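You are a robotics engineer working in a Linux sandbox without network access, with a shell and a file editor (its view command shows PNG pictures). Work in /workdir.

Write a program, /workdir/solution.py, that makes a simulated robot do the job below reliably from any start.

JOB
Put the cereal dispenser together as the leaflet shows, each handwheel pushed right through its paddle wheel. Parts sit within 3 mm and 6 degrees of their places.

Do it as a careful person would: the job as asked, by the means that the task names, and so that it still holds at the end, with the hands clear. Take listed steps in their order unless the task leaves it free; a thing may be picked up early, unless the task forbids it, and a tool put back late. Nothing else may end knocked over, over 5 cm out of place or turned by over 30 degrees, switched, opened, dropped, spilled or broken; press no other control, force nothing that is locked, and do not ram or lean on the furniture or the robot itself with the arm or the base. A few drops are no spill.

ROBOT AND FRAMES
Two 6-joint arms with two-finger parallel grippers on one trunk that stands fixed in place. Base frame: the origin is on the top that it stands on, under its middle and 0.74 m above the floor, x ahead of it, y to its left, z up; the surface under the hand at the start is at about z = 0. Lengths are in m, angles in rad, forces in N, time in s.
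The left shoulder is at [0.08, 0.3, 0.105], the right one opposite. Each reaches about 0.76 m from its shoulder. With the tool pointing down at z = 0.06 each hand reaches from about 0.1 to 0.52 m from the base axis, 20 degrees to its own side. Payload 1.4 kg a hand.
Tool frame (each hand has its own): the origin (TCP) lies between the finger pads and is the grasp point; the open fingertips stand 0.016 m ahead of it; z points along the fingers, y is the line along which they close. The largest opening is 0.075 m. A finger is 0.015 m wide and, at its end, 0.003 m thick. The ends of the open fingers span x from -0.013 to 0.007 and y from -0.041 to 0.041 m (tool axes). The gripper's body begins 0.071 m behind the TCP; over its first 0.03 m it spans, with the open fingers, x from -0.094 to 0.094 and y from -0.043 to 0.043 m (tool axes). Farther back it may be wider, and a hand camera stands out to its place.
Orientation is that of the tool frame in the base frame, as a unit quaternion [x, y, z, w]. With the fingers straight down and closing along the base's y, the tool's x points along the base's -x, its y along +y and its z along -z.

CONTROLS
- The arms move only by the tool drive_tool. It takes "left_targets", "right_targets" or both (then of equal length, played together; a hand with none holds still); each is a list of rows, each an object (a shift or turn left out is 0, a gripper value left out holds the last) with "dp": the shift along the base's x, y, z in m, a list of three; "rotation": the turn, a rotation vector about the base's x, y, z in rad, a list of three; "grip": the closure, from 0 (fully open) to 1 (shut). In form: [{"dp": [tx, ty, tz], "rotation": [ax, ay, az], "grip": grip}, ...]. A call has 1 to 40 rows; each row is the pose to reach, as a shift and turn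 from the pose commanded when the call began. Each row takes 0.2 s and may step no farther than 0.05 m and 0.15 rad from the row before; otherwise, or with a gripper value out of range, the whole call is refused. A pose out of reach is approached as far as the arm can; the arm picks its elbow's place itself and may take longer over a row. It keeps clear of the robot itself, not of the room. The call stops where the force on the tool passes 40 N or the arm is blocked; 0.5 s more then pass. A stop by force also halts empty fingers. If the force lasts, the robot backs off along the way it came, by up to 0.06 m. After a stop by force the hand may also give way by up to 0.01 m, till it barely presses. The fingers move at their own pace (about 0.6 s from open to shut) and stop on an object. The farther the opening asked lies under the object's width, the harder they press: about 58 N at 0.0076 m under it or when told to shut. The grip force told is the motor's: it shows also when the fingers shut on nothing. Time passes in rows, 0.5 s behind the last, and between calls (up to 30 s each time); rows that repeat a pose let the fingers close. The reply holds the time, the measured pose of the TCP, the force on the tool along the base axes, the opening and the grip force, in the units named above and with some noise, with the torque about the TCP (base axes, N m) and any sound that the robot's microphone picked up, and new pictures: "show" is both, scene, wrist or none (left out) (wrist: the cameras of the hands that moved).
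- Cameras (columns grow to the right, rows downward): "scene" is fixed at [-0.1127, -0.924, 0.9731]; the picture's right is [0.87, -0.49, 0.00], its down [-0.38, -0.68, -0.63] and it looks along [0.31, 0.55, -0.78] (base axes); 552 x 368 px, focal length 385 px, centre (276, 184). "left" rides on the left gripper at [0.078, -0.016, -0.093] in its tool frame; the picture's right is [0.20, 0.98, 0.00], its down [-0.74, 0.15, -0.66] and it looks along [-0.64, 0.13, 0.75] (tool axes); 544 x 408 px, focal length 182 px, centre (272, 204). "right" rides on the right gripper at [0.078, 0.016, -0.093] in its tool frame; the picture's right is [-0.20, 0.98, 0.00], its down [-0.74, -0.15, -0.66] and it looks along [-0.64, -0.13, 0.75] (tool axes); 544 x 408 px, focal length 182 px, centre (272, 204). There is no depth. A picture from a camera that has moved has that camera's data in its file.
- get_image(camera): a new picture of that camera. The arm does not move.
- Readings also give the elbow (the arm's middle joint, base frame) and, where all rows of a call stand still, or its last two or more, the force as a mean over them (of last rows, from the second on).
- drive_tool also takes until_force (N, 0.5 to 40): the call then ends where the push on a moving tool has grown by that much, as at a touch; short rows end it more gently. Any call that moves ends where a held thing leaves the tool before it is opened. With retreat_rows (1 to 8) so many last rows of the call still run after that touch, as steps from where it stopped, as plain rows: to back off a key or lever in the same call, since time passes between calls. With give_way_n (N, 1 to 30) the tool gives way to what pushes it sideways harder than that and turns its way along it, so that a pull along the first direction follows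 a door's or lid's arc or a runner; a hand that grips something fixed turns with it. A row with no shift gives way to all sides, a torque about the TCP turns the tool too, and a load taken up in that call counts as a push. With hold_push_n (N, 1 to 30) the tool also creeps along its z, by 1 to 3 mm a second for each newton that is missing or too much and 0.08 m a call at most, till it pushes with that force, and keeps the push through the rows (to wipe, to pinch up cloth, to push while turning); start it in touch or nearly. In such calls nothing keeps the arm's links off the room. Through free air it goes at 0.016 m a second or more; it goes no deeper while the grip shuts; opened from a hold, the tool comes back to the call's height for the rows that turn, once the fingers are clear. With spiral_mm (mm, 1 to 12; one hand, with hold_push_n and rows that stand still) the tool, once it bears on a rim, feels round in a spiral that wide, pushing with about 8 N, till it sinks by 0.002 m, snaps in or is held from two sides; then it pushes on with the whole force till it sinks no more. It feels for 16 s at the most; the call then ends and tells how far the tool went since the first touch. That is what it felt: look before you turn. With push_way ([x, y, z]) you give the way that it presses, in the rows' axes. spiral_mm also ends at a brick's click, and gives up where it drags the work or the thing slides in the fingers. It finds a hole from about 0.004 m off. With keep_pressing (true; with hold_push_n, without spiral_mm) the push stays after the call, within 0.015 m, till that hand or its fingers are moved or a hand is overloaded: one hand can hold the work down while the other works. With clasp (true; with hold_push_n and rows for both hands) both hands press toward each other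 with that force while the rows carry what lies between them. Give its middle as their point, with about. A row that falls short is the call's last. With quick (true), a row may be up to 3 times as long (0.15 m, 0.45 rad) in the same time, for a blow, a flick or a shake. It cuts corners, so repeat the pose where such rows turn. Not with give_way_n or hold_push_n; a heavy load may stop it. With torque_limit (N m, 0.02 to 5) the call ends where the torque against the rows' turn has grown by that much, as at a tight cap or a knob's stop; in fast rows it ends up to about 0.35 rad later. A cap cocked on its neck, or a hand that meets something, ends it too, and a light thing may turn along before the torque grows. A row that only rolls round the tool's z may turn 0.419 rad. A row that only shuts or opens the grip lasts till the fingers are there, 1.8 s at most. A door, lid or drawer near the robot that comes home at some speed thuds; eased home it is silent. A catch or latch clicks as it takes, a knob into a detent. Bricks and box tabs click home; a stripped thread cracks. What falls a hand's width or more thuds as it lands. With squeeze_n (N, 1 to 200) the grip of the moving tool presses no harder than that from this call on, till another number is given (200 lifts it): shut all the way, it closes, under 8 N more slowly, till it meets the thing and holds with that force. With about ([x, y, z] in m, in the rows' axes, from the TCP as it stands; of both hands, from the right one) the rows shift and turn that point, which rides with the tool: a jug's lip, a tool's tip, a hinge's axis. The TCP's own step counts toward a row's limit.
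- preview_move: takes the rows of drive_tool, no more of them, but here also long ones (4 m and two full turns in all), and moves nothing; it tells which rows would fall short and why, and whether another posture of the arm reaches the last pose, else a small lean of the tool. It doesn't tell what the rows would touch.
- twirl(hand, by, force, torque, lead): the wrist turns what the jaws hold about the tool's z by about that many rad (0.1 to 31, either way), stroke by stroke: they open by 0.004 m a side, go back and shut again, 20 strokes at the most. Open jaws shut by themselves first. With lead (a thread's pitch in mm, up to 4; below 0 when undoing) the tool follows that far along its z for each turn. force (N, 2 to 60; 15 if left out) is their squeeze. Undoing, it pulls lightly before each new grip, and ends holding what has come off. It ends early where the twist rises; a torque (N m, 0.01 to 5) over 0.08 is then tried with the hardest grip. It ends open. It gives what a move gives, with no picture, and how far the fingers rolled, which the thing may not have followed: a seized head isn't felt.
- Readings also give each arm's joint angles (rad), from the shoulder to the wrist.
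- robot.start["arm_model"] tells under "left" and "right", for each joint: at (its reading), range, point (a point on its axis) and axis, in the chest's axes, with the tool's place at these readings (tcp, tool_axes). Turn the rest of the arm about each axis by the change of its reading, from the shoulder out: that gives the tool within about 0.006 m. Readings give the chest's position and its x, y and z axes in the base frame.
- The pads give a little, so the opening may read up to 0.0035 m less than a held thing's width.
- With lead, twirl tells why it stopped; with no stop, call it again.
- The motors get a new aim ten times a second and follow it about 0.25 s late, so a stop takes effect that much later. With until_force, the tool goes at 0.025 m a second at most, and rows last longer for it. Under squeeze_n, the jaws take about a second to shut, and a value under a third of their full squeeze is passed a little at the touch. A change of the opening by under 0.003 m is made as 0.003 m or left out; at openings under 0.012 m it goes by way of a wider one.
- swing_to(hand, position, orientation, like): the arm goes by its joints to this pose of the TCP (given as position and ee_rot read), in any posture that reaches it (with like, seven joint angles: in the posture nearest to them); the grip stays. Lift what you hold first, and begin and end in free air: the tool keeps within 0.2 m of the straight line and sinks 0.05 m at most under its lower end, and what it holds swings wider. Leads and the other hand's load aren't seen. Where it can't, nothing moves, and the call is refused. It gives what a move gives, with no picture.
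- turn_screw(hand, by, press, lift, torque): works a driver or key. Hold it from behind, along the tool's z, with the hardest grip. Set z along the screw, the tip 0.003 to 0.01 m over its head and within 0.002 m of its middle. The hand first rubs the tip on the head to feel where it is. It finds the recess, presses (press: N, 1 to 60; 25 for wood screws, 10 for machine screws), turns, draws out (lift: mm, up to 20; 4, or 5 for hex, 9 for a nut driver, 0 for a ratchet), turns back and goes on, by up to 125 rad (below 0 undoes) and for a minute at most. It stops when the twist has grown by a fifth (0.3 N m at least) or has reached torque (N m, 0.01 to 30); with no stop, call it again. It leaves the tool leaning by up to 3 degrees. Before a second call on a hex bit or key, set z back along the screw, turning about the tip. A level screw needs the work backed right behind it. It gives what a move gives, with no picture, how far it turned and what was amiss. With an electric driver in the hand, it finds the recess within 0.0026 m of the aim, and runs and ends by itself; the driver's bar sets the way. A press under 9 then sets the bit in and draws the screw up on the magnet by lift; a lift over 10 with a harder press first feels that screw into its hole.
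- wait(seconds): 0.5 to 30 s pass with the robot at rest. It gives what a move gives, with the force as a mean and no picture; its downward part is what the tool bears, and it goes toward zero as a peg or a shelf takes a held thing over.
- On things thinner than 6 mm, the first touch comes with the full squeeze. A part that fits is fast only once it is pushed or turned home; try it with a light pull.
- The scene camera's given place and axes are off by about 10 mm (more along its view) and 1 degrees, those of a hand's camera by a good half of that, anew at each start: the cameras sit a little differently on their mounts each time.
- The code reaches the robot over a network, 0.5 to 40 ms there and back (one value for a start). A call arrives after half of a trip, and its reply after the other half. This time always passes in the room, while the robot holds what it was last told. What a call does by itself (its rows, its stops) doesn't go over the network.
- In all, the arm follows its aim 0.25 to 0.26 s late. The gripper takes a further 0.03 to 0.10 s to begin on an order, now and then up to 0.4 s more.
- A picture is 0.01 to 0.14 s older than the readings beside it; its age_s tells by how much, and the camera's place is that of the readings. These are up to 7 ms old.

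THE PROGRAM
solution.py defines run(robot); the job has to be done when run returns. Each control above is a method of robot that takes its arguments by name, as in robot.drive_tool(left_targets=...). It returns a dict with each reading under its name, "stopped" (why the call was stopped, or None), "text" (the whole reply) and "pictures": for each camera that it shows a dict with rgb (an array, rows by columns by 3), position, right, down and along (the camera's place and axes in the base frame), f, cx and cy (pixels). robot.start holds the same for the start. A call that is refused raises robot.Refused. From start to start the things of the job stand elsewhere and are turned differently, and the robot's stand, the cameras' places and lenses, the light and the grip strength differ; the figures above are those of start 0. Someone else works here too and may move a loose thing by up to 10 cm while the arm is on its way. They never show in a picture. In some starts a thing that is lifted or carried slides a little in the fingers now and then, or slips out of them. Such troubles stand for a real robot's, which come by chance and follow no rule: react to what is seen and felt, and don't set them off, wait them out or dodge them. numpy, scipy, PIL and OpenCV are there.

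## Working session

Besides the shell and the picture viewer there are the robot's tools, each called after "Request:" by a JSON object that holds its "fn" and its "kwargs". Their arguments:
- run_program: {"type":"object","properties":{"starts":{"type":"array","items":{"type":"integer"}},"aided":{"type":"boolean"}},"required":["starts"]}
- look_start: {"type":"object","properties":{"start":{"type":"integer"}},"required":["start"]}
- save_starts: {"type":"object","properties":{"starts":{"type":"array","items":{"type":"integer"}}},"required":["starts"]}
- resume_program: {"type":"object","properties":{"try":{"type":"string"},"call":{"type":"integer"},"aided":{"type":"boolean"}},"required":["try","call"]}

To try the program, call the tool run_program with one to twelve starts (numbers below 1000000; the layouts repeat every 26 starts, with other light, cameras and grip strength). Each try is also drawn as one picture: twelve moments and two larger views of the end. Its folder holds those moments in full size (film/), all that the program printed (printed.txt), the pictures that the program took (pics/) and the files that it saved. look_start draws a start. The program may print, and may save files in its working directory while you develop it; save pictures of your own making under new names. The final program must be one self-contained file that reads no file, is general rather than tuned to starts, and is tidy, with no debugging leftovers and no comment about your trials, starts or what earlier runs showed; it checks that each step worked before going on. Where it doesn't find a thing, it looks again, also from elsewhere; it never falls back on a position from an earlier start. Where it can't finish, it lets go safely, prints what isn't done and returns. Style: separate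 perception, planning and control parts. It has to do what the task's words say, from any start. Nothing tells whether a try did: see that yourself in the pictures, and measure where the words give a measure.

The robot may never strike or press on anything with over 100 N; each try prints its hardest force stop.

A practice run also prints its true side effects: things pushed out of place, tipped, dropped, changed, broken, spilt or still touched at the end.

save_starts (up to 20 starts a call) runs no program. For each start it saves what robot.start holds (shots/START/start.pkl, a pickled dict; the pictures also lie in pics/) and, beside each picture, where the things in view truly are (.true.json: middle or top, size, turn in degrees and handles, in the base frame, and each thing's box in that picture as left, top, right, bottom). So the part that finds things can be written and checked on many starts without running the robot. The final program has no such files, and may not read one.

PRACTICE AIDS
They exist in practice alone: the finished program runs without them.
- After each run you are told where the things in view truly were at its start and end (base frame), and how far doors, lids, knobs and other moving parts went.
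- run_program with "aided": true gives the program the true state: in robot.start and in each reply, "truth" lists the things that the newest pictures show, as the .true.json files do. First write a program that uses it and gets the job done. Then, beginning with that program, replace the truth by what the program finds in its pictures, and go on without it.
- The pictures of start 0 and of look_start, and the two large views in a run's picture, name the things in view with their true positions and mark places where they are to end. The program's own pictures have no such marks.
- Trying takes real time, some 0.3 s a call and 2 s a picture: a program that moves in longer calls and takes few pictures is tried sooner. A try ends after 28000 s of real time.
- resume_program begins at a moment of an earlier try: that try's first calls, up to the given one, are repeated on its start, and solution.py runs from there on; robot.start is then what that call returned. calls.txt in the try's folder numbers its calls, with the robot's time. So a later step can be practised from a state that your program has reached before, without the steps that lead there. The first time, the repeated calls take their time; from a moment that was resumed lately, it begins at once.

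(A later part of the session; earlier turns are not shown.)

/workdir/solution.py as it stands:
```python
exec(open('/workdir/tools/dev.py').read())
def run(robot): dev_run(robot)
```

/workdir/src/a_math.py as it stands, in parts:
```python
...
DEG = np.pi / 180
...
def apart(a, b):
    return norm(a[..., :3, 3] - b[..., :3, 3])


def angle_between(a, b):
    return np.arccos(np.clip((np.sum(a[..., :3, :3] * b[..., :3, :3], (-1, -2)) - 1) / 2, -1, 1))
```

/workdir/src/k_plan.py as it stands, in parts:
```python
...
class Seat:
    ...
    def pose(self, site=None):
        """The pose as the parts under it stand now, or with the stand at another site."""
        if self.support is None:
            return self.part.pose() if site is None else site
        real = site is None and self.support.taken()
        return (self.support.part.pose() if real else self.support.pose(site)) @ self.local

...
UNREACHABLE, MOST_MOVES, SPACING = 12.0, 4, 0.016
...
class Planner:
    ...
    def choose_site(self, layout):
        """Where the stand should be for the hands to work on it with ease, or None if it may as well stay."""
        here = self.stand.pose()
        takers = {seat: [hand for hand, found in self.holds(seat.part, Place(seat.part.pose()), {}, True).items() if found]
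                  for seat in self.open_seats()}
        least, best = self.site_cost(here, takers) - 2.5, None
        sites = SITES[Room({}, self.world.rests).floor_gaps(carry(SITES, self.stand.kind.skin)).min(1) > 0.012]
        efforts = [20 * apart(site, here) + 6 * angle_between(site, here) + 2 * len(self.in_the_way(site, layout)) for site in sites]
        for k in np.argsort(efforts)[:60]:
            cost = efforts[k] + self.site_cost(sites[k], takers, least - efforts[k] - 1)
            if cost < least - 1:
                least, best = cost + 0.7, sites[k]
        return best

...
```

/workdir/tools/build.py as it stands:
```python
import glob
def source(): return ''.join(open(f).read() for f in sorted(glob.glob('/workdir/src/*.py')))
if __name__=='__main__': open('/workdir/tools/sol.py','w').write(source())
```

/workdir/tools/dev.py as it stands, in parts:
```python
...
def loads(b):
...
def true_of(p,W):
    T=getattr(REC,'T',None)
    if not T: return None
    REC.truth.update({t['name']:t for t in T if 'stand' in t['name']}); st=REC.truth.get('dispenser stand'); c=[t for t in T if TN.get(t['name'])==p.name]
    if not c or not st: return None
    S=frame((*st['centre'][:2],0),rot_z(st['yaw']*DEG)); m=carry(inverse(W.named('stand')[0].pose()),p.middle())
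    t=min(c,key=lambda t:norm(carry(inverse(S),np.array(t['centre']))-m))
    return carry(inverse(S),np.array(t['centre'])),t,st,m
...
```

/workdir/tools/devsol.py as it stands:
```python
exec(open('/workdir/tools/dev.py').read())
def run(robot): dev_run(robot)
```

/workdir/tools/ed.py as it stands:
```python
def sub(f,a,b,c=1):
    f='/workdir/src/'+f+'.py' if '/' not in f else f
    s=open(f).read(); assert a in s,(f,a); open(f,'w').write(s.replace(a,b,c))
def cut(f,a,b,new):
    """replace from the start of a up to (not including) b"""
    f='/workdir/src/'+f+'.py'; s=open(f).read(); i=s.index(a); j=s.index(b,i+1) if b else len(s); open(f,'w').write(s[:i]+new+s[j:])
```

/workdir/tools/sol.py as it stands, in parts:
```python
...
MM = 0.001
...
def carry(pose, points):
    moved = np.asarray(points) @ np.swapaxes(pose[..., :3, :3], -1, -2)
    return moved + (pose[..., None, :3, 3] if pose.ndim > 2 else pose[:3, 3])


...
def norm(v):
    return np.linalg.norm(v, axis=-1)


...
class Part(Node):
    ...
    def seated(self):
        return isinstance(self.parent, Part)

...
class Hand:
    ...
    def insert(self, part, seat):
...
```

```bash
cd /workdir; cat > /tmp/e2.py <<'EOF'
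exec(open('/workdir/tools/ed.py').read())
K='src/k_plan.py'
sub(K,"""        here = self.stand.pose()
        if self.stand.times_moved >= MOST_MOVES:
            self.site = None
        elif self.reviewed is None or apart(here, self.reviewed) > 0.015 or angle_between(here, self.reviewed) > 5 * DEG:
            self.reviewed, self.site = here, self.choose_site(layout)
        if self.site is not None:
""","""        here = self.stand.pose()
        is_at = lambda pose: pose is not None and apart(here, pose) < 0.015 and angle_between(here, pose) < 5 * DEG
        if self.stand.times_moved >= MOST_MOVES:
            self.site = None
        elif not is_at(self.reviewed):
            self.reviewed, self.site = here, self.choose_site(layout)
        if self.site is not None and not is_at(self.site):
""")
EOF
python3 /tmp/e2.py; python3 tools/build.py; cp tools/devsol.py solution.py; cat src/a_math.py src/b_shape.py
```

```text
"""Assembles the cereal dispenser in the leaflet's order."""
from contextlib import suppress
from itertools import combinations, islice

import cv2
import numpy as np
from scipy.sparse import csr_matrix
from scipy.sparse.csgraph import dijkstra
from scipy.spatial.transform import Rotation

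# ======================================================================================
# Geometry (poses are 4 x 4 matrices; most functions also take stacks of them)
# ======================================================================================

MM = 0.001
DEG = np.pi / 180
UP = np.array([0.0, 0.0, 1.0])


def rot_about(axis, angle):
    i, j = (axis + 1) % 3, (axis + 2) % 3
    out = np.zeros(np.shape(angle) + (3, 3))
    out[..., axis, axis] = 1
    out[..., i, i] = out[..., j, j] = np.cos(angle)
    out[..., j, i] = np.sin(angle)
    out[..., i, j] = -out[..., j, i]
    return out


def rot_x(angle):
    return rot_about(0, angle)


def rot_y(angle):
    return rot_about(1, angle)


def rot_z(angle):
    return rot_about(2, angle)


def rot_exp(vector):
    return cv2.Rodrigues(np.asarray(vector, float))[0]


def rot_log(matrix):
    return Rotation.from_matrix(matrix).as_rotvec()


def frame(position=(0, 0, 0), rotation=np.eye(3)):
    pose = np.zeros(np.broadcast_shapes(np.shape(position)[:-1], np.shape(rotation)[:-2]) + (4, 4))
    pose[..., :3, :3], pose[..., :3, 3], pose[..., 3, 3] = rotation, position, 1
    return pose


def at(x=0.0, y=0.0, z=0.0, rotation=np.eye(3)):
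    """A pose from millimetres."""
    return frame(np.array([x, y, z]) * MM, rotation)


def turned(rotation):
    return frame(rotation=rotation)


def inverse(pose):
    back = np.swapaxes(pose[..., :3, :3], -1, -2)
    return frame(-(back @ pose[..., :3, 3:])[..., 0], back)


def carry(pose, points):
    moved = np.asarray(points) @ np.swapaxes(pose[..., :3, :3], -1, -2)
    return moved + (pose[..., None, :3, 3] if pose.ndim > 2 else pose[:3, 3])


def nudged(pose, twist):
    """The pose shifted and turned in its own axes."""
    return pose @ frame(twist[:3], rot_exp(twist[3:]))


def offset(start, end):
    """The twist, in the axes of start, that takes start to end."""
    step = inverse(start) @ end
    return np.concatenate([step[..., :3, 3], rot_log(step[..., :3, :3])], -1)


def shifted(pose, shift):
    return frame(pose[..., :3, 3] + shift, pose[..., :3, :3])


def blend(start, end, share):
    return nudged(start, share * offset(start, end))


def skew(v):
    return np.array([[0, -v[2], v[1]], [v[2], 0, -v[0]], [-v[1], v[0], 0]])


def adjoint(pose):
    """Maps a twist in the pose's own axes to the same motion in its parent's axes."""
    out = np.zeros((6, 6))
    out[:3, :3] = out[3:, 3:] = pose[:3, :3]
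    out[:3, 3:] = skew(pose[:3, 3]) @ pose[:3, :3]
    return out


def spread(shift, turn):
    """Standard deviations of a twist from millimetres and degrees, each one number or three."""
    return np.r_[np.broadcast_to(shift, 3) * MM, np.broadcast_to(turn, 3) * DEG]


def norm(v):
    return np.linalg.norm(v, axis=-1)


def unit(v):
    return v / np.maximum(norm(v), 1e-12)[..., None]


def ramp(values, low, high):
    return np.clip((values - low) / (high - low), 0, 1)


def apart(a, b):
    return norm(a[..., :3, 3] - b[..., :3, 3])


def angle_between(a, b):
    return np.arccos(np.clip((np.sum(a[..., :3, :3] * b[..., :3, :3], (-1, -2)) - 1) / 2, -1, 1))


# ======================================================================================
# Shapes of the parts (millimetres in the calls, metres in the results)
# ======================================================================================

def square(half_x, half_y, corner=0.0):
    """Outline of a rectangle, counter-clockwise, with rounded corners if asked."""
    points = []
    for k, (sx, sy) in enumerate(((1, 1), (-1, 1), (-1, -1), (1, -1))):
        for a in (np.linspace(0, 90, 3) + 90 * k) * DEG if corner else [0.0]:
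            points.append((sx * (half_x - corner) + corner * np.cos(a),
                           sy * (half_y - corner) + corner * np.sin(a)))
    return np.array(points)


def circle(radius, sides=20):
    a = np.arange(sides) * 2 * np.pi / sides
    return radius * 1.006 * np.c_[np.cos(a), np.sin(a)]


ALONG_Y = turned(rot_x(-np.pi / 2))


class Shape:
    """Triangles that hide what lies behind them, edges to look for, and boxes to keep clear of."""

    def __init__(self, colour, clear=False):
        self.colour, self.clear = colour, clear
        self.triangles = np.zeros((0, 3, 3))
        self.edges = np.zeros((0, 4, 3))
        self.outline_only = np.zeros(0, bool)
        self.edge_colours, self.bevels = [], np.zeros(0)
        self.boxes = []

    def add_edge(self, a, b, left, right, outline_only, colour, bevel=0.0):
        self.bevels = np.append(self.bevels, bevel * MM)
        self.edges = np.concatenate([self.edges, [[a, b, left, right]]])
        self.outline_only = np.append(self.outline_only, outline_only)
        self.edge_colours.append(colour or self.colour)

    def loft(self, rings, pose=np.eye(4), caps=(-1, 1), round_sides=False, soft=(), unseen=(),
             solid=True, colour=None, bevel=0.0):
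        """Skins a list of (outline, height).

        A cap is the z direction that the end face looks along, or 0 for none. Soft rings and round
        sides show only where they are the outline; unseen rings are never looked for. The bevel is
        the radius by which the edges, or those of each ring, are rounded.
        """
        loops = [carry(pose, np.c_[o, np.full(len(o), z)] * MM) for o, z in rings]
        count, bevels = len(loops[0]), np.broadcast_to(bevel, len(rings))
        ahead = (np.arange(count) + 1) % count
        bands = [unit(np.cross(hi[ahead] - lo, hi - lo[ahead])) for lo, hi in zip(loops, loops[1:])]
        ends = [np.tile(pose[:3, 2] * cap, (count, 1)) if cap else band
                for cap, band in zip(caps, (bands[0], bands[-1]))]
        faces = []
        for lo, hi, band in zip(loops, loops[1:], bands):
            for i, j in enumerate(ahead):
                faces += [(lo[i], lo[j], hi[j]), (lo[i], hi[j], hi[i])]
                self.add_edge(lo[j], hi[j], band[i], band[j], round_sides, colour, 0.0 if round_sides else bevels[0])
        normals = [ends[0]] + bands + [ends[1]]
        for k, loop in enumerate(loops):
            if k not in unseen:
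                for i, j in enumerate(ahead):
                    self.add_edge(loop[i], loop[j], normals[k][i], normals[k + 1][i], k in soft, colour, bevels[k])
        for cap, loop in zip(caps, (loops[0], loops[-1])):
            if cap and solid:
                faces += [(loop[0], loop[i], loop[i + 1])[::cap] for i in range(1, count - 1)]
        self.triangles = np.concatenate([self.triangles, faces])

    def block(self, half_x, half_y, low, high, pose=np.eye(4), **options):
        self.loft([(square(half_x, half_y), low), (square(half_x, half_y), high)], pose, **options)

    def plate(self, half_x, half_y, z, pose=np.eye(4), facing=1):
        """A face without edges."""
        p = carry(pose, np.c_[square(half_x, half_y), np.full(4, z)] * MM)
        self.triangles = np.concatenate([self.triangles, [p[[0, 1, 2]][::facing], p[[0, 2, 3]][::facing]]])

    def mark(self, outline, pose, colour=None):
        """A line drawn on a face that looks along the pose's z."""
        loop = carry(pose, np.c_[outline, np.zeros(len(outline))] * MM)
        for a, b in zip(loop, np.roll(loop, -1, 0)):
            self.add_edge(a, b, pose[:3, 2], pose[:3, 2], False, colour or "any")

    def keep_clear(self, half_x, half_y, low, high, x=0.0, y=0.0):
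        self.boxes.append(np.array([[x, y, (low + high) / 2], [half_x, half_y, (high - low) / 2]]) * MM)

    def keep_walls_clear(self, half_x, half_y, low, high):
        for side in (-1, 1):
            self.keep_clear(half_x, 1.5, low, high, y=side * (half_y - 1.5))
            self.keep_clear(1.5, half_y, low, high, x=side * (half_x - 1.5))

    def skin(self, spacing=26 * MM):
        """Points spread over the boxes."""
        points = []
        for centre, half in self.boxes:
            lines = [np.linspace(-h, h, int(2 * h / spacing) + 2) if h > 3 * MM else [0.0] for h in half]
            points += list(centre + np.stack(np.meshgrid(*lines), -1).reshape(-1, 3))
        return np.array(points)[np.unique(np.round(np.array(points) / (9 * MM)), axis=0, return_index=True)[1]]
```

Request:
{"fn": "run_program", "kwargs": {"starts": [336,337,338,339,340,341,343,344,345,346,347,348], "aided": true}}

```text
start 336: the program ran to its end; ended at 1372 s after 640 calls; force stops 0; side effects: none; picture: runs/070_start336/film.png
truly, at the start (base frame, m): dispenser stand middle [0.28, -0.201, 0.065], turned -84.0 degrees; crumb tray middle [0.181, -0.677, 0.01], turned -19.0 degrees; dispenser bridge middle [0.313, 0.282, 0.006], turned -5.0 degrees; dispenser chute middle [0.149, -0.043, 0.033], turned -86.0 degrees; paddle wheel middle [0.204, 0.096, 0.019], turned -75.0 degrees; orange handwheel middle [0.217, 0.162, 0.017], turned -90.0 degrees; cereal hopper middle [0.323, 0.011, 0.065], turned -92.0 degrees; orange hopper lid middle [0.37, 0.163, 0.016], turned -96.0 degrees; dispenser chute middle [0.146, -0.433, 0.033], turned -113.0 degrees; paddle wheel middle [0.23, -0.407, 0.019], turned -91.0 degrees; green handwheel middle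 [0.217, -0.562, 0.017], turned -90.0 degrees; cereal hopper middle [0.345, -0.415, 0.065], turned -83.0 degrees; green hopper lid middle [0.403, -0.547, 0.016], turned -94.0 degrees; dispenser leaflet middle [0.581, 0.11, 0.133], turned -87.0 degrees
truly, at the end (base frame, m): dispenser stand middle [0.319, -0.201, 0.065], turned -89.0 degrees; crumb tray middle [0.318, -0.202, 0.026], turned 91.0 degrees; dispenser bridge middle [0.32, -0.201, 0.116], turned 91.0 degrees; dispenser chute middle [0.319, -0.142, 0.139], turned -88.0 degrees; paddle wheel middle [0.319, -0.142, 0.157], turned -88.0 degrees; orange handwheel middle [0.308, -0.143, 0.157], turned -93.0 degrees; cereal hopper middle [0.32, -0.141, 0.231], turned -88.0 degrees; orange hopper lid middle [0.319, -0.141, 0.305], turned -88.0 degrees; dispenser chute middle [0.321, -0.262, 0.139], turned -89.0 degrees; paddle wheel middle [0.321, -0.262, 0.157], turned -89.0 degrees; green handwheel middle [0.31, -0.263, 0.157], turned -89.0 degrees; cereal hopper middle [0.32, -0.261, 0.231], turned -88.0 degrees; green hopper lid middle [0.321, -0.261, 0.305], turned -88.0 degrees
The dispenser is put together.

start 337: the program ran to its end; ended at 1170 s after 501 calls; force stops 1, the hardest at 40 N; side effects: none; picture: runs/070_start337/film.png
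truly, at the start (base frame, m): dispenser stand middle [0.278, -0.298, 0.065], turned -80.0 degrees; crumb tray middle [0.226, -0.789, 0.01], turned 25.0 degrees; dispenser bridge middle [0.313, 0.207, 0.006], turned -10.0 degrees; dispenser chute middle [0.193, -0.093, 0.033], turned -123.0 degrees; paddle wheel middle [0.201, -0.001, 0.019], turned -100.0 degrees; orange handwheel middle [0.217, 0.062, 0.017], turned -90.0 degrees; cereal hopper middle [0.359, -0.078, 0.065], turned -99.0 degrees; orange hopper lid middle [0.353, 0.071, 0.016], turned -95.0 degrees; dispenser chute middle [0.146, -0.367, 0.033], turned -87.0 degrees; paddle wheel middle [0.13, -0.58, 0.019], turned -54.0 degrees; green handwheel middle [0.217, -0.662, 0.017], turned -90.0 degrees; cereal hopper middle [0.319, -0.521, 0.065], turned -96.0 degrees; green hopper lid middle [0.417, -0.656, 0.016], turned -115.0 degrees; dispenser leaflet middle [0.613, 0.073, 0.133], turned -90.0 degrees; card deck middle [0.585, 0.62, 0.01], turned -83.0 degrees
truly, at the end (base frame, m): dispenser stand middle [0.306, -0.298, 0.065], turned -88.0 degrees; crumb tray middle [0.305, -0.299, 0.026], turned -88.0 degrees; dispenser bridge middle [0.307, -0.299, 0.116], turned -88.0 degrees; dispenser chute middle [0.305, -0.239, 0.139], turned -88.0 degrees; orange handwheel middle [0.294, -0.24, 0.157], turned -93.0 degrees; cereal hopper middle [0.306, -0.239, 0.231], turned -88.0 degrees; orange hopper lid middle [0.306, -0.239, 0.305], turned -88.0 degrees; dispenser chute middle [0.31, -0.359, 0.139], turned -86.0 degrees; paddle wheel middle [0.309, -0.359, 0.157], turned 93.0 degrees; green handwheel middle [0.299, -0.359, 0.157], turned -88.0 degrees; cereal hopper middle [0.311, -0.359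, 0.231], turned -86.0 degrees; green hopper lid middle [0.311, -0.359, 0.305], turned -87.0 degrees
The dispenser is put together.

start 338: the program ran to its end; ended at 1522 s after 677 calls; force stops 0; side effects: none; picture: runs/070_start338/film.png
truly, at the start (base frame, m): dispenser stand middle [0.274, -0.309, 0.065], turned -90.0 degrees; crumb tray middle [0.34, -0.752, 0.01], turned 3.0 degrees; dispenser bridge middle [0.278, 0.175, 0.006], turned -12.0 degrees; dispenser chute middle [0.095, -0.132, 0.033], turned -93.0 degrees; paddle wheel middle [0.121, -0.037, 0.019], turned -99.0 degrees; orange handwheel middle [0.217, 0.062, 0.017], turned -90.0 degrees; cereal hopper middle [0.371, -0.089, 0.065], turned -103.0 degrees; orange hopper lid middle [0.34, 0.041, 0.016], turned -88.0 degrees; dispenser chute middle [0.136, -0.48, 0.033], turned -67.0 degrees; paddle wheel middle [0.18, -0.593, 0.019], turned -53.0 degrees; green handwheel middle [0.217, -0.662, 0.017], turned -90.0 degrees; cereal hopper middle [0.436, -0.412, 0.065], turned -97.0 degrees; green hopper lid middle [0.396, -0.609, 0.016], turned -84.0 degrees; dispenser leaflet middle [0.581, 0.105, 0.133], turned -86.0 degrees; card deck middle [0.585, 0.62, 0.01], turned -83.0 degrees
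truly, at the end (base frame, m): dispenser stand middle [0.3, -0.222, 0.065], turned -90.0 degrees; crumb tray middle [0.299, -0.223, 0.026], turned 90.0 degrees; dispenser bridge middle [0.3, -0.222, 0.116], turned 90.0 degrees; dispenser chute middle [0.301, -0.162, 0.139], turned 90.0 degrees; paddle wheel middle [0.302, -0.162, 0.157], turned 90.0 degrees; orange handwheel middle [0.29, -0.162, 0.157], turned -95.0 degrees; cereal hopper middle [0.302, -0.162, 0.231], turned -90.0 degrees; orange hopper lid middle [0.302, -0.162, 0.305], turned -90.0 degrees; dispenser chute middle [0.3, -0.282, 0.139], turned -90.0 degrees; paddle wheel middle [0.3, -0.283, 0.157], turned 90.0 degrees; green handwheel middle [0.289, -0.282, 0.157], turned -89.0 degrees; cereal hopper middle [0.3, -0.282, 0.231], turned -91.0 degrees; green hopper lid middle [0.301, -0.282, 0.305], turned -90.0 degrees
The dispenser is put together.

start 339: the program ran to its end; ended at 1547 s after 659 calls; force stops 0; side effects: none; picture: runs/070_start339/film.png
truly, at the start (base frame, m): dispenser stand middle [0.255, -0.199, 0.065], turned -81.0 degrees; crumb tray middle [0.265, -0.661, 0.01], turned -3.0 degrees; dispenser bridge middle [0.281, 0.29, 0.006], turned -19.0 degrees; dispenser chute middle [0.133, 0.01, 0.033], turned -100.0 degrees; paddle wheel middle [0.296, 0.053, 0.019], turned -99.0 degrees; orange handwheel middle [0.217, 0.162, 0.017], turned -90.0 degrees; cereal hopper middle [0.394, 0.025, 0.065], turned -87.0 degrees; orange hopper lid middle [0.33, 0.142, 0.016], turned -90.0 degrees; dispenser chute middle [0.166, -0.41, 0.033], turned -77.0 degrees; paddle wheel middle [0.135, -0.484, 0.019], turned -95.0 degrees; green handwheel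 middle [0.217, -0.562, 0.017], turned -90.0 degrees; cereal hopper middle [0.431, -0.319, 0.065], turned -114.0 degrees; green hopper lid middle [0.403, -0.465, 0.016], turned -101.0 degrees; dispenser leaflet middle [0.584, 0.126, 0.133], turned -93.0 degrees
truly, at the end (base frame, m): dispenser stand middle [0.27, -0.131, 0.065], turned -82.0 degrees; crumb tray middle [0.269, -0.132, 0.026], turned 98.0 degrees; dispenser bridge middle [0.271, -0.132, 0.116], turned -82.0 degrees; dispenser chute middle [0.262, -0.072, 0.139], turned -83.0 degrees; paddle wheel middle [0.262, -0.073, 0.157], turned -83.0 degrees; orange handwheel middle [0.252, -0.074, 0.157], turned -84.0 degrees; cereal hopper middle [0.262, -0.072, 0.231], turned -83.0 degrees; orange hopper lid middle [0.263, -0.071, 0.305], turned -83.0 degrees; dispenser chute middle [0.279, -0.191, 0.139], turned -81.0 degrees; paddle wheel middle [0.279, -0.191, 0.157], turned -82.0 degrees; green handwheel middle [0.268, -0.192, 0.157], turned -84.0 degrees; cereal hopper middle [0.279, -0.191, 0.231], turned -80.0 degrees; green hopper lid middle [0.279, -0.19, 0.305], turned -80.0 degrees
The dispenser is put together.

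start 340: the program ran to its end; ended at 1264 s after 560 calls; force stops 0; side effects: none; picture: runs/070_start340/film.png
truly, at the start (base frame, m): dispenser stand middle [0.222, -0.207, 0.065], turned -90.0 degrees; crumb tray middle [0.249, -0.678, 0.01], turned 18.0 degrees; dispenser bridge middle [0.322, 0.276, 0.006], turned 7.0 degrees; dispenser chute middle [0.099, -0.047, 0.033], turned -71.0 degrees; paddle wheel middle [0.268, 0.072, 0.019], turned -74.0 degrees; orange handwheel middle [0.217, 0.162, 0.017], turned -90.0 degrees; cereal hopper middle [0.362, -0.082, 0.065], turned -74.0 degrees; orange hopper lid middle [0.37, 0.087, 0.016], turned -91.0 degrees; dispenser chute middle [0.179, -0.405, 0.033], turned -105.0 degrees; paddle wheel middle [0.139, -0.49, 0.019], turned -68.0 degrees; green handwheel middle [0.217, -0.562, 0.017], turned -90.0 degrees; cereal hopper middle [0.382, -0.385, 0.065], turned -123.0 degrees; green hopper lid middle [0.33, -0.542, 0.016], turned -90.0 degrees; dispenser leaflet middle [0.596, 0.16, 0.133], turned -92.0 degrees
truly, at the end (base frame, m): dispenser stand middle [0.263, -0.12, 0.065], turned -80.0 degrees; crumb tray middle [0.262, -0.121, 0.026], turned 100.0 degrees; dispenser bridge middle [0.264, -0.121, 0.116], turned -80.0 degrees; dispenser chute middle [0.252, -0.062, 0.139], turned -79.0 degrees; paddle wheel middle [0.252, -0.062, 0.157], turned 101.0 degrees; orange handwheel middle [0.242, -0.064, 0.157], turned -85.0 degrees; cereal hopper middle [0.252, -0.063, 0.231], turned -79.0 degrees; orange hopper lid middle [0.252, -0.063, 0.305], turned -169.0 degrees; dispenser chute middle [0.275, -0.18, 0.139], turned -80.0 degrees; paddle wheel middle [0.274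, -0.18, 0.157], turned -80.0 degrees; green handwheel middle [0.264, -0.181, 0.157], turned -80.0 degrees; cereal hopper middle [0.274, -0.18, 0.231], turned -80.0 degrees; green hopper lid middle [0.274, -0.18, 0.305], turned -79.0 degrees
The dispenser is put together.

start 341: the program ran to its end; ended at 1340 s after 590 calls; force stops 0; side effects: none; picture: runs/070_start341/film.png
truly, at the start (base frame, m): dispenser stand middle [0.245, -0.199, 0.065], turned -84.0 degrees; crumb tray middle [0.213, -0.707, 0.01], turned -16.0 degrees; dispenser bridge middle [0.293, 0.285, 0.006], turned -1.0 degrees; dispenser chute middle [0.171, 0.019, 0.033], turned -92.0 degrees; paddle wheel middle [0.118, 0.1, 0.019], turned -106.0 degrees; orange handwheel middle [0.217, 0.162, 0.017], turned -90.0 degrees; cereal hopper middle [0.421, -0.112, 0.065], turned -66.0 degrees; orange hopper lid middle [0.382, 0.129, 0.016], turned -81.0 degrees; dispenser chute middle [0.265, -0.412, 0.033], turned -84.0 degrees; paddle wheel middle [0.13, -0.415, 0.019], turned -66.0 degrees; green handwheel middle [0.217, -0.562, 0.017], turned -90.0 degrees; cereal hopper middle [0.399, -0.417, 0.065], turned -70.0 degrees; green hopper lid middle [0.357, -0.573, 0.016], turned -92.0 degrees; dispenser leaflet middle [0.571, 0.184, 0.133], turned -91.0 degrees
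truly, at the end (base frame, m): dispenser stand middle [0.277, -0.163, 0.065], turned -81.0 degrees; crumb tray middle [0.277, -0.164, 0.026], turned 99.0 degrees; dispenser bridge middle [0.278, -0.162, 0.116], turned 99.0 degrees; dispenser chute middle [0.269, -0.102, 0.139], turned -81.0 degrees; paddle wheel middle [0.27, -0.102, 0.157], turned 99.0 degrees; orange handwheel middle [0.259, -0.104, 0.157], turned 105.0 degrees; cereal hopper middle [0.27, -0.102, 0.231], turned -81.0 degrees; orange hopper lid middle [0.27, -0.102, 0.305], turned 99.0 degrees; dispenser chute middle [0.288, -0.222, 0.139], turned 99.0 degrees; paddle wheel middle [0.287, -0.222, 0.157], turned -80.0 degrees; green handwheel middle [0.277, -0.223, 0.157], turned -80.0 degrees; cereal hopper middle [0.288, -0.222, 0.231], turned -81.0 degrees; green hopper lid middle [0.288, -0.221, 0.305], turned 9.0 degrees
The dispenser is put together.

start 343: the program ran to its end; ended at 1313 s after 603 calls; force stops 0; side effects: none; picture: runs/070_start343/film.png
truly, at the start (base frame, m): dispenser stand middle [0.236, -0.309, 0.065], turned -87.0 degrees; crumb tray middle [0.203, -0.764, 0.01], turned 6.0 degrees; dispenser bridge middle [0.209, 0.175, 0.006], turned 1.0 degrees; dispenser chute middle [0.119, -0.108, 0.033], turned -125.0 degrees; paddle wheel middle [0.244, -0.086, 0.019], turned -96.0 degrees; orange handwheel middle [0.217, 0.062, 0.017], turned -90.0 degrees; cereal hopper middle [0.371, -0.084, 0.065], turned -76.0 degrees; orange hopper lid middle [0.377, 0.045, 0.016], turned -96.0 degrees; dispenser chute middle [0.101, -0.439, 0.033], turned -98.0 degrees; paddle wheel middle [0.183, -0.498, 0.019], turned -114.0 degrees; green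 handwheel middle [0.217, -0.662, 0.017], turned -90.0 degrees; cereal hopper middle [0.458, -0.467, 0.065], turned -66.0 degrees; green hopper lid middle [0.344, -0.624, 0.016], turned -104.0 degrees; dispenser leaflet middle [0.591, 0.028, 0.133], turned -85.0 degrees; card deck middle [0.585, 0.62, 0.01], turned -83.0 degrees
truly, at the end (base frame, m): dispenser stand middle [0.337, -0.335, 0.065], turned -86.0 degrees; crumb tray middle [0.336, -0.335, 0.026], turned 94.0 degrees; dispenser bridge middle [0.338, -0.334, 0.116], turned -86.0 degrees; dispenser chute middle [0.334, -0.273, 0.139], turned 94.0 degrees; paddle wheel middle [0.334, -0.274, 0.157], turned -85.0 degrees; orange handwheel middle [0.323, -0.275, 0.157], turned -91.0 degrees; cereal hopper middle [0.334, -0.274, 0.231], turned -85.0 degrees; orange hopper lid middle [0.334, -0.273, 0.305], turned -175.0 degrees; dispenser chute middle [0.343, -0.393, 0.139], turned 95.0 degrees; paddle wheel middle [0.342, -0.394, 0.157], turned -84.0 degrees; green handwheel middle [0.331, -0.395, 0.157], turned -84.0 degrees; cereal hopper middle [0.343, -0.393, 0.231], turned 6.0 degrees; green hopper lid middle [0.343, -0.392, 0.305], turned -84.0 degrees
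The dispenser is put together.

start 344: the program ran to its end; ended at 2184 s after 836 calls; force stops 0; side effects: none; picture: runs/070_start344/film.png
truly, at the start (base frame, m): dispenser stand middle [0.269, -0.302, 0.065], turned -99.0 degrees; crumb tray middle [0.278, -0.786, 0.01], turned -23.0 degrees; dispenser bridge middle [0.252, 0.188, 0.006], turned -10.0 degrees; dispenser chute middle [0.155, -0.1, 0.033], turned -77.0 degrees; paddle wheel middle [0.147, -0.007, 0.019], turned -87.0 degrees; orange handwheel middle [0.217, 0.062, 0.017], turned -90.0 degrees; cereal hopper middle [0.321, -0.075, 0.065], turned -87.0 degrees; orange hopper lid middle [0.349, 0.054, 0.016], turned -95.0 degrees; dispenser chute middle [0.147, -0.534, 0.033], turned -90.0 degrees; paddle wheel middle [0.117, -0.611, 0.019], turned -75.0 degrees; green handwheel middle [0.217, -0.662, 0.017], turned -90.0 degrees; cereal hopper middle [0.426, -0.489, 0.065], turned -85.0 degrees; green hopper lid middle [0.352, -0.635, 0.016], turned -80.0 degrees; dispenser leaflet middle [0.602, -0.021, 0.133], turned -89.0 degrees; card deck middle [0.585, 0.62, 0.01], turned -83.0 degrees
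truly, at the end (base frame, m): dispenser stand middle [0.311, -0.242, 0.065], turned -98.0 degrees; crumb tray middle [0.312, -0.243, 0.026], turned 82.0 degrees; dispenser bridge middle [0.312, -0.242, 0.116], turned 82.0 degrees; dispenser chute middle [0.32, -0.183, 0.139], turned -98.0 degrees; paddle wheel middle [0.321, -0.182, 0.157], turned -98.0 degrees; orange handwheel middle [0.309, -0.181, 0.157], turned 87.0 degrees; cereal hopper middle [0.32, -0.182, 0.231], turned -98.0 degrees; orange hopper lid middle [0.321, -0.182, 0.305], turned -98.0 degrees; dispenser chute middle [0.303, -0.302, 0.139], turned -96.0 degrees; paddle wheel middle [0.302, -0.302, 0.157], turned 83.0 degrees; green handwheel middle [0.292, -0.3, 0.157], turned -98.0 degrees; cereal hopper middle [0.304, -0.301, 0.231], turned -96.0 degrees; green hopper lid middle [0.304, -0.301, 0.305], turned -6.0 degrees
The dispenser is put together.

start 345: the program ran to its end; ended at 1450 s after 616 calls; force stops 0; side effects: none; picture: runs/070_start345/film.png
truly, at the start (base frame, m): dispenser stand middle [0.191, -0.196, 0.065], turned -91.0 degrees; crumb tray middle [0.187, -0.698, 0.01], turned 2.0 degrees; dispenser bridge middle [0.268, 0.281, 0.006], turned 11.0 degrees; dispenser chute middle [0.189, 0.002, 0.033], turned -92.0 degrees; paddle wheel middle [0.219, 0.085, 0.019], turned -77.0 degrees; orange handwheel middle [0.217, 0.162, 0.017], turned -90.0 degrees; cereal hopper middle [0.387, -0.031, 0.065], turned -76.0 degrees; orange hopper lid middle [0.345, 0.121, 0.016], turned -116.0 degrees; dispenser chute middle [0.222, -0.387, 0.033], turned -87.0 degrees; paddle wheel middle [0.332, -0.417, 0.019], turned -79.0 degrees; green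 handwheel middle [0.217, -0.562, 0.017], turned -90.0 degrees; cereal hopper middle [0.324, -0.317, 0.065], turned -93.0 degrees; green hopper lid middle [0.442, -0.537, 0.016], turned -83.0 degrees; dispenser leaflet middle [0.582, 0.134, 0.133], turned -94.0 degrees
truly, at the end (base frame, m): dispenser stand middle [0.299, -0.19, 0.065], turned -92.0 degrees; crumb tray middle [0.298, -0.191, 0.026], turned 88.0 degrees; dispenser bridge middle [0.3, -0.19, 0.116], turned 88.0 degrees; dispenser chute middle [0.302, -0.131, 0.139], turned -92.0 degrees; paddle wheel middle [0.303, -0.13, 0.157], turned -92.0 degrees; orange handwheel middle [0.291, -0.13, 0.157], turned 93.0 degrees; cereal hopper middle [0.303, -0.13, 0.231], turned -92.0 degrees; orange hopper lid middle [0.302, -0.129, 0.305], turned -92.0 degrees; dispenser chute middle [0.298, -0.25, 0.139], turned -92.0 degrees; green handwheel middle [0.287, -0.249, 0.157], turned -93.0 degrees; cereal hopper middle [0.297, -0.25, 0.231], turned -2.0 degrees; green hopper lid middle [0.297, -0.25, 0.305], turned -92.0 degrees
The dispenser is put together.

start 346: the program ran to its end; ended at 1247 s after 532 calls; force stops 0; side effects: none; picture: runs/070_start346/film.png
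truly, at the start (base frame, m): dispenser stand middle [0.225, -0.204, 0.065], turned -80.0 degrees; crumb tray middle [0.18, -0.703, 0.01], turned 20.0 degrees; dispenser bridge middle [0.275, 0.309, 0.006], turned 0.0 degrees; dispenser chute middle [0.155, 0.004, 0.033], turned -85.0 degrees; paddle wheel middle [0.215, 0.094, 0.019], turned -67.0 degrees; orange handwheel middle [0.217, 0.162, 0.017], turned -90.0 degrees; cereal hopper middle [0.327, 0.021, 0.065], turned -87.0 degrees; orange hopper lid middle [0.391, 0.161, 0.016], turned -86.0 degrees; dispenser chute middle [0.25, -0.412, 0.033], turned -81.0 degrees; paddle wheel middle [0.15, -0.454, 0.019], turned -109.0 degrees; green handwheel middle [0.217, -0.562, 0.017], turned -90.0 degrees; cereal hopper middle [0.442, -0.292, 0.065], turned -96.0 degrees; green hopper lid middle [0.379, -0.55, 0.016], turned -71.0 degrees; dispenser leaflet middle [0.589, 0.156, 0.133], turned -96.0 degrees
truly, at the end (base frame, m): dispenser stand middle [0.288, -0.195, 0.065], turned -77.0 degrees; crumb tray middle [0.288, -0.196, 0.026], turned -77.0 degrees; dispenser bridge middle [0.289, -0.194, 0.116], turned 103.0 degrees; dispenser chute middle [0.275, -0.136, 0.139], turned 103.0 degrees; paddle wheel middle [0.276, -0.135, 0.157], turned -77.0 degrees; orange handwheel middle [0.265, -0.138, 0.157], turned 108.0 degrees; cereal hopper middle [0.275, -0.136, 0.231], turned -77.0 degrees; orange hopper lid middle [0.276, -0.136, 0.305], turned -77.0 degrees; dispenser chute middle [0.303, -0.252, 0.139], turned -77.0 degrees; green handwheel middle [0.292, -0.255, 0.157], turned -78.0 degrees; cereal hopper middle [0.303, -0.252, 0.231], turned -78.0 degrees; green hopper lid middle [0.303, -0.251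, 0.305], turned 12.0 degrees
The dispenser is put together.

start 347: the program ran to its end; ended at 1016 s after 466 calls; force stops 0; side effects: none; picture: runs/070_start347/film.png
truly, at the start (base frame, m): dispenser stand middle [0.276, -0.305, 0.065], turned -83.0 degrees; crumb tray middle [0.268, -0.764, 0.01], turned -4.0 degrees; dispenser bridge middle [0.261, 0.179, 0.006], turned -10.0 degrees; dispenser chute middle [0.126, -0.081, 0.033], turned -122.0 degrees; paddle wheel middle [0.243, -0.068, 0.019], turned -78.0 degrees; orange handwheel middle [0.217, 0.062, 0.017], turned -90.0 degrees; cereal hopper middle [0.338, -0.093, 0.065], turned -89.0 degrees; orange hopper lid middle [0.342, 0.032, 0.016], turned -90.0 degrees; dispenser chute middle [0.123, -0.519, 0.033], turned -70.0 degrees; paddle wheel middle [0.129, -0.612, 0.019], turned -95.0 degrees; green handwheel middle [0.217, -0.662, 0.017], turned -90.0 degrees; cereal hopper middle [0.325, -0.515, 0.065], turned -90.0 degrees; green hopper lid middle [0.326, -0.645, 0.016], turned -88.0 degrees; dispenser leaflet middle [0.601, 0.101, 0.133], turned -91.0 degrees; card deck middle [0.585, 0.62, 0.01], turned -83.0 degrees
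truly, at the end (base frame, m): dispenser stand middle [0.331, -0.341, 0.065], turned -83.0 degrees; crumb tray middle [0.33, -0.341, 0.026], turned -83.0 degrees; dispenser bridge middle [0.332, -0.34, 0.116], turned -83.0 degrees; dispenser chute middle [0.325, -0.281, 0.139], turned 96.0 degrees; paddle wheel middle [0.325, -0.281, 0.157], turned -84.0 degrees; orange handwheel middle [0.315, -0.282, 0.157], turned -83.0 degrees; cereal hopper middle [0.325, -0.281, 0.231], turned -85.0 degrees; orange hopper lid middle [0.326, -0.281, 0.305], turned -85.0 degrees; dispenser chute middle [0.339, -0.4, 0.139], turned 98.0 degrees; paddle wheel middle [0.338, -0.4, 0.157], turned -82.0 degrees; green handwheel middle [0.328, -0.401, 0.157], turned -82.0 degrees; cereal hopper middle [0.339, -0.4, 0.231], turned -82.0 degrees; green hopper lid middle [0.339, -0.4, 0.305], turned -82.0 degrees
The dispenser is put together.

start 348: the program ran to its end; ended at 1260 s after 557 calls; force stops 0; side effects: none; picture: runs/070_start348/film.png
truly, at the start (base frame, m): dispenser stand middle [0.281, -0.296, 0.065], turned -99.0 degrees; crumb tray middle [0.199, -0.778, 0.01], turned 1.0 degrees; dispenser bridge middle [0.236, 0.173, 0.006], turned -8.0 degrees; dispenser chute middle [0.205, -0.094, 0.033], turned -95.0 degrees; paddle wheel middle [0.174, -0.014, 0.019], turned -92.0 degrees; orange handwheel middle [0.217, 0.062, 0.017], turned -90.0 degrees; cereal hopper middle [0.332, -0.08, 0.065], turned -87.0 degrees; orange hopper lid middle [0.347, 0.04, 0.016], turned -86.0 degrees; dispenser chute middle [0.112, -0.474, 0.033], turned -74.0 degrees; paddle wheel middle [0.156, -0.579, 0.019], turned -93.0 degrees; green handwheel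 middle [0.217, -0.662, 0.017], turned -90.0 degrees; cereal hopper middle [0.347, -0.515, 0.065], turned -90.0 degrees; green hopper lid middle [0.361, -0.64, 0.016], turned -96.0 degrees; dispenser leaflet middle [0.586, 0.094, 0.133], turned -93.0 degrees; card deck middle [0.585, 0.62, 0.01], turned -83.0 degrees
truly, at the end (base frame, m): dispenser stand middle [0.303, -0.3, 0.065], turned -91.0 degrees; crumb tray middle [0.302, -0.3, 0.026], turned 89.0 degrees; dispenser bridge middle [0.304, -0.299, 0.116], turned 89.0 degrees; dispenser chute middle [0.306, -0.239, 0.139], turned -91.0 degrees; paddle wheel middle [0.307, -0.238, 0.157], turned -91.0 degrees; orange handwheel middle [0.295, -0.238, 0.157], turned -96.0 degrees; cereal hopper middle [0.307, -0.238, 0.231], turned -91.0 degrees; orange hopper lid middle [0.307, -0.239, 0.305], turned -91.0 degrees; dispenser chute middle [0.303, -0.359, 0.139], turned 90.0 degrees; paddle wheel middle [0.303, -0.359, 0.157], turned -90.0 degrees; green handwheel middle [0.292, -0.359, 0.157], turned -92.0 degrees; cereal hopper middle [0.303, -0.359, 0.231], turned -89.0 degrees; green hopper lid middle [0.304, -0.36, 0.305], turned -89.0 degrees
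The dispenser is put together.
```

```bash
cd /workdir; tools/sm 070 | grep -v "put together" | cut -c1-200
```

```text
== 070_start336 640  1372 
 st>R trR ch>R br>L brR chR chR pwR ho>R pwR 
  !269 the paddle wheel has moved
  pwR ohL 
  !374 the orange handwheel does not go in
  ohL ghR hoR hoR olR glR FIN
  END tr1.4 br1.0 ch1.4 ch1.3 pawh1.4 pawh1.3 orha1.8 grha1.8 ho2.0 ho0.0 orli1.0 grli1.0
== 070_start337 501  1169 
 st>R trR br>L brR 
  !119 the right arm stopped in row 15 (right hand): the force on the tool passed its limit at 40 N (the re
  brR chR chR pwR pwR ohL ghR hoR hoR olR glR FIN
  END tr1.4/1.32 br1.4 ch1.5 ch2.2 pawh121.1 pawh1.4 orha1.6 grha1.3 ho2.3 ho3.1 orli2.3 grli3.1
== 070_start338 677  1521 
 ho>R 
  !19 the hopper has moved x3
  ho>R st>R trR 
  !134 the tray does not go in x3
  tr>R trR br>L brR chR chR pwR pwR ohL ghR hoR hoR olR glR FIN
  END tr1.4 br0.0 ch1.0 ch0.0 pawh2.0 pawh1.0 orha0.2 grha0.8 ho2.0 ho0.0 orli2.0 grli1.0
== 070_start339 659  1547 
 ho>R st>R trR brL chL chR pw>R pwR pwR ohL ghR 
  !461 the green handwheel does not go in
  gh>R ghL hoL hoR olR glR FIN
  END tr1.4 br1.4 ch0.6 ch0.9 pawh1.5 pawh0.9 orha1.0 grha0.3 ho0.6 ho0.9 orli1.5 grli0.8
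== 070_start340 560  1264 
 br>L 
  !21 the bridge has moved
  ho>R st>R trR brL chR ch>R chR pw>L pwR pwR oh>L ohL ghR hoR hoR olL glR FIN
  END tr1.4 br1.4 ch1.3 ch1.8 pawh1.3 pawh1.1 orha1.4 grha0.6 ho2.2 ho1.1 orli2.2 grli1.1
== 070_start341 590  1340 
 ho>R st>R trR ol>L br>L brR chL chR 
  !222 the chute has moved
  ch>R chR pwR pwR ohL gh>R ghR hoR hoR olR glR FIN
  END tr1.0/1.30 br1.4 ch2.2 ch1.6 pawh2.9 pawh0.6 orha2.0 grha1.1 ho2.9 ho1.6 orli2.9 grli2.1
== 070_start343 603  1313 
 br>L ch>R ho>R st>R st>R trR brR chR chR pwR pwR ohL ghR hoR hoR olR glR FIN
  END tr1.0 br1.4 ch2.5 ch2.5 pawh1.7 pawh1.2 orha0.9 grha0.6 ho1.7 ho2.5 orli2.5 grli3.4
== 070_start344 836  2183 
 ho>R st>R trR 
  !72 the right arm stopped in row 15 (right hand): the held thing left the tool; the commanded pose is no
  trR br>L brR chR chR pw>R pwR pwR ohL 
  !404 the orange handwheel does not go in x3
  oh>L ohL ghR hoR hoR olR glR FIN
  END tr1.4 br1.0 ch0.8 ch0.6 pawh1.8 pawh0.9 orha0.3 grha0.5 ho0.9 ho1.4 orli1.8 grli1.4
== 070_start345 616  1450 
 ho>R 
  !70 the hopper does not come down on the table
  ho>R ho>R st>R trR ch>R br>L brR chR ch>R chR pwR pwR ohL ghR hoR hoR olR glR FIN
  END tr1.4 br1.0 ch1.3 ch1.1 pawh1.9 pawh1.1 orha0.3 grha0.7 ho1.9 ho0.1 orli1.4 grli0.1
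== 070_start346 532  1247 
 ho>R st>R 
  !40 the stand has moved
  trR ch>R br>L brR chR chR pwR pwR ohL ghR hoR hoR olR glR FIN
  END tr1.0 br1.4 ch0.7 ch2.1 pawh2.2 pawh2.1 orha0.9 grha0.8 ho0.7 ho2.1 orli1.6 grli2.9
== 070_start347 466  1016 
 ho>R st>R 
  !40 the stand has moved
  st>R trR brR chR chR pwR pwR ohR ghR hoR hoR olR glR FIN
  END tr1.0 br1.4 ch1.4 ch0.9 pawh1.4 pawh0.6 orha1.6 grha0.8 ho1.4 ho0.9 orli2.3 grli0.9
== 070_start348 557  1259 
 br>L st>R trR brR chR chR pw>R 
  !191 the paddle wheel has moved
  pwR pwR ohL ghR hoR 
  !371 the hopper does not go in
  hoR hoR olR glR FIN
  END tr1.0 br1.4 ch2.1 ch1.4 pawh3.6 pawh1.4 orha2.2 grha0.8 ho3.6 ho1.4 orli3.1 grli2.0
```

```bash
cd /workdir; for s in 337 343 348 341 346; do echo == $s; grep " END " runs/070_start$s/log.txt | awk '{$1="";$2="";$3="";print}' | cut -c1-60 | paste - - - ; done; python3 - <<'EOF'
import sys,glob,pickle
sys.path.insert(0,'/workdir/tools')
exec(open('/workdir/tools/dev.py').read())
f=max(glob.glob('runs/070_start348/look_*_scene.pkl'),key=lambda s:int(s.split('look_')[1].split('_')[0]))
w,c,p,wa,T=loads(open(f,'rb').read())
for t in T[:5]: print(t)
EOF
```

```text
== 337
   tr [ 1. -1. -0.] yaw 0.0 tilt 0 bel 1.32	   br [1. 1. 0.] yaw 0.0 tilt 0 bel 0.17	   ch [1. 1.1 0. ] yaw 0.0 tilt 0 bel 0.13
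   ch [1.1 1.9 0. ] yaw 2.0 tilt 0 bel 0.17	   pawh [121.1 0.9 -0. ] yaw 1.0 tilt 90 bel 0.18	   pawh [ 1.1 0.9 -0. ] yaw 1.0 tilt 90 bel 0.31
   orha [ 1.6 0.2 -0. ] yaw -5.0 tilt 91 bel 0.40	   grha [ 0.7 1.1 -0. ] yaw 0.0 tilt 91 bel 0.23	   ho [1. 2.1 0. ] yaw 0.0 tilt 0 bel 0.27
   ho [1.1 2.9 0. ] yaw 2.0 tilt 0 bel 0.36	   orli [ 1. 2.1 -0. ] yaw 0.0 tilt 0 bel 0.24	   grli [ 1.1 2.9 -0. ] yaw 1.0 tilt 0 bel 0.19
== 343
   tr [-0.1 -1. -0. ] yaw 0.0 tilt 0 bel 0.67	   br [-0.9 1.1 0. ] yaw 0.0 tilt 0 bel 0.24	   ch [-2.1 1.3 0. ] yaw 0.0 tilt 0 bel 0.51
   ch [-1.7 1.9 0. ] yaw 1.0 tilt 0 bel 0.47	   pawh [-1.1 1.3 -0. ] yaw 1.0 tilt 90 bel 0.39	   pawh [-0.8 0.9 -0. ] yaw 2.0 tilt 90 bel 0.19
   orha [-0.8 0.4 -0. ] yaw -5.0 tilt 91 bel 0.48	   grha [-0.6 0. -0. ] yaw 2.0 tilt 91 bel 0.39	   ho [-1.1 1.3 0. ] yaw 1.0 tilt 0 bel 0.34
   ho [-1.7 1.9 0. ] yaw 2.0 tilt 0 bel 0.55	   orli [-2.1 1.3 -0. ] yaw 1.0 tilt 0 bel 0.45	   grli [-2.7 2. -0. ] yaw 2.0 tilt 0 bel 0.48
== 348
   tr [ 0. -1. -0.] yaw 0.0 tilt 0 bel 0.13	   br [-1. 1. 0.] yaw 0.0 tilt 0 bel 0.26	   ch [-1. 1.9 0. ] yaw 0.0 tilt 0 bel 0.43
   ch [-1. 1. 0.] yaw 1.0 tilt 0 bel 0.19	   pawh [-2.1 2.9 -0. ] yaw 0.0 tilt 90 bel 0.20	   pawh [-1. 1. -0.] yaw 1.0 tilt 90 bel 0.40
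   orha [-1.9 1.1 -0. ] yaw -5.0 tilt 91 bel 0.34	   grha [-0.8 0.2 -0. ] yaw -1.0 tilt 91 bel 0.36	   ho [-2.1 2.9 0. ] yaw 0.0 tilt 0 bel 0.43
   ho [-1. 1. 0.] yaw 2.0 tilt 0 bel 0.40	   orli [-1.1 2.9 -0. ] yaw 0.0 tilt 0 bel 0.39	   grli [-0. 2. -0.] yaw 2.0 tilt 0 bel 0.20
== 341
   tr [ 1. -0.2 -0. ] yaw 0.0 tilt 0 bel 1.30	   br [-0.8 1.1 0. ] yaw 0.0 tilt 0 bel 0.25	   ch [-1.5 1.6 0. ] yaw 0.0 tilt 0 bel 0.30
   ch [-0. 1.6 0. ] yaw 0.0 tilt 0 bel 0.10	   pawh [-1.3 2.6 -0. ] yaw 0.0 tilt 90 bel 0.11	   pawh [-0.2 0.6 -0. ] yaw 1.0 tilt 90 bel 0.31
   orha [-1.1 1.7 -0. ] yaw 6.0 tilt 91 bel 0.37	   grha [-0.7 0.8 -0. ] yaw 1.0 tilt 91 bel 0.16	   ho [-1.3 2.6 0. ] yaw 0.0 tilt 0 bel 0.28
   ho [-0. 1.6 0. ] yaw 0.0 tilt 0 bel 0.51	   orli [-1.3 2.6 -0. ] yaw 0.0 tilt 0 bel 0.28	   grli [-1. 1.8 -0. ] yaw 0.0 tilt 0 bel 0.27
== 346
   tr [ 1. -0.2 -0. ] yaw 0.0 tilt 0 bel 0.22	   br [-0.7 1.2 0. ] yaw 0.0 tilt 0 bel 0.20	   ch [-0.4 0.6 0. ] yaw 0.0 tilt 0 bel 0.22
   ch [-1.1 1.8 0. ] yaw 0.0 tilt 0 bel 0.43	   pawh [-1.2 1.8 -0. ] yaw 0.0 tilt 90 bel 0.22	   pawh [-1.1 1.8 -0. ] yaw -1.0 tilt 90 bel 0.30
   orha [-0.7 0.6 -0. ] yaw 5.0 tilt 91 bel 0.35	   grha [-0.6 0.6 -0. ] yaw -1.0 tilt 91 bel 0.17	   ho [-0.4 0.6 0. ] yaw 0.0 tilt 0 bel 0.24
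   ho [-1.1 1.8 0. ] yaw -1.0 tilt 0 bel 0.63	   orli [-0.2 1.6 -0. ] yaw 0.0 tilt 0 bel 0.22	   grli [-2.1 2. -0. ] yaw -1.0 tilt 0 bel 0.30
{'name': 'dispenser stand', 'centre': [0.303, -0.3, 0.065], 'size': [0.28, 0.124, 0.13], 'yaw': -91.0, 'tilt': 0, 'foot_top_z': [0.0, 0.13]}
{'name': 'crumb tray', 'centre': [0.302, -0.3, 0.026], 'size': [0.2, 0.08, 0.02], 'yaw': 89.0, 'tilt': 0, 'foot_top_z': [0.016, 0.036]}
{'name': 'dispenser bridge', 'centre': [0.304, -0.299, 0.116], 'size': [0.28, 0.072, 0.012], 'yaw': 89.0, 'tilt': 0, 'foot_top_z': [0.11, 0.122]}
{'name': 'dispenser chute', 'centre': [0.306, -0.239, 0.139], 'size': [0.058, 0.058, 0.066], 'yaw': -91.0, 'tilt': 0, 'foot_top_z': [0.106, 0.172]}
{'name': 'paddle wheel', 'centre': [0.307, -0.238, 0.157], 'size': [0.042, 0.038, 0.051], 'yaw': -91.0, 'tilt': 90, 'foot_top_z': [0.133, 0.181]}
```

```bash
cd /workdir; cat > tools/endb.py <<'EOF'
import sys,glob,pickle,collections
sys.path.insert(0,'/workdir/tools')
exec(open('/workdir/tools/dev.py').read())
np.set_printoptions(precision=2,suppress=True)
R=collections.defaultdict(list)
class RR: pass
for d in sum([sorted(glob.glob('/workdir/runs/%s_start*'%a)) for a in sys.argv[1:]],[]):
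    f=max(glob.glob(d+'/look_*_scene.pkl'),key=lambda s:int(s.split('look_')[1].split('_')[0]))
    w,c,p,wa,T=loads(open(f,'rb').read())
    REC=RR(); REC.T=T; REC.truth={}
    for q in w.parts:
        if q.seated():
            r=true_of(q,w)
            if r is None: continue
            nominal=np.eye(4); a=q
            while a.seated(): nominal=a.home@nominal; a=a.parent
            n=carry(nominal,q.kind.middle); t=(r[0]-n)/MM; b=(r[3]-n)/MM
            if norm(t)<6: R[q.name.split()[-1]].append(np.r_[t[:2],b[:2]])
for k,v in R.items():
    v=np.array(v); print('%-10s'%k,len(v),'true mean',v[:,:2].mean(0),'sd',v[:,:2].std(0),'bel mean',v[:,2:].mean(0),'sd',v[:,2:].std(0),'resid sd',(v[:,:2]-v[:,2:]).std(0),'corr',np.array([np.corrcoef(v[:,i],v[:,i+2])[0,1] for i in (0,1)]))
EOF
OMP_NUM_THREADS=1 python3 tools/endb.py 060 069 070
```

```text
tray       35 true mean [ 0.51 -0.53] sd [0.58 0.64] bel mean [ 0.13 -0.62] sd [1.29 1.84] resid sd [1.4  1.87] corr [0.02 0.13]
bridge     35 true mean [0.15 0.71] sd [0.7  0.45] bel mean [0.14 0.27] sd [0.49 0.32] resid sd [0.56 0.58] corr [ 0.61 -0.13]
chute      70 true mean [0.11 0.74] sd [0.79 0.65] bel mean [-0.01  0.32] sd [0.64 0.58] resid sd [0.59 0.76] corr [0.68 0.25]
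wheel      67 true mean [0.07 0.65] sd [0.85 0.91] bel mean [-0.05  0.49] sd [0.76 0.8 ] resid sd [0.78 1.04] corr [0.53 0.26]
hopper     68 true mean [0.12 0.82] sd [0.83 0.93] bel mean [-0.05  1.64] sd [0.82 1.09] resid sd [0.72 1.16] corr [0.62 0.35]
handwheel  69 true mean [0.12 0.13] sd [0.86 0.71] bel mean [-0.07 -0.04] sd [0.73 0.6 ] resid sd [0.58 0.69] corr [0.74 0.46]
lid        68 true mean [0.04 1.  ] sd [0.94 1.03] bel mean [0.02 0.92] sd [0.77 1.15] resid sd [0.81 1.2 ] corr [0.57 0.4 ]
```

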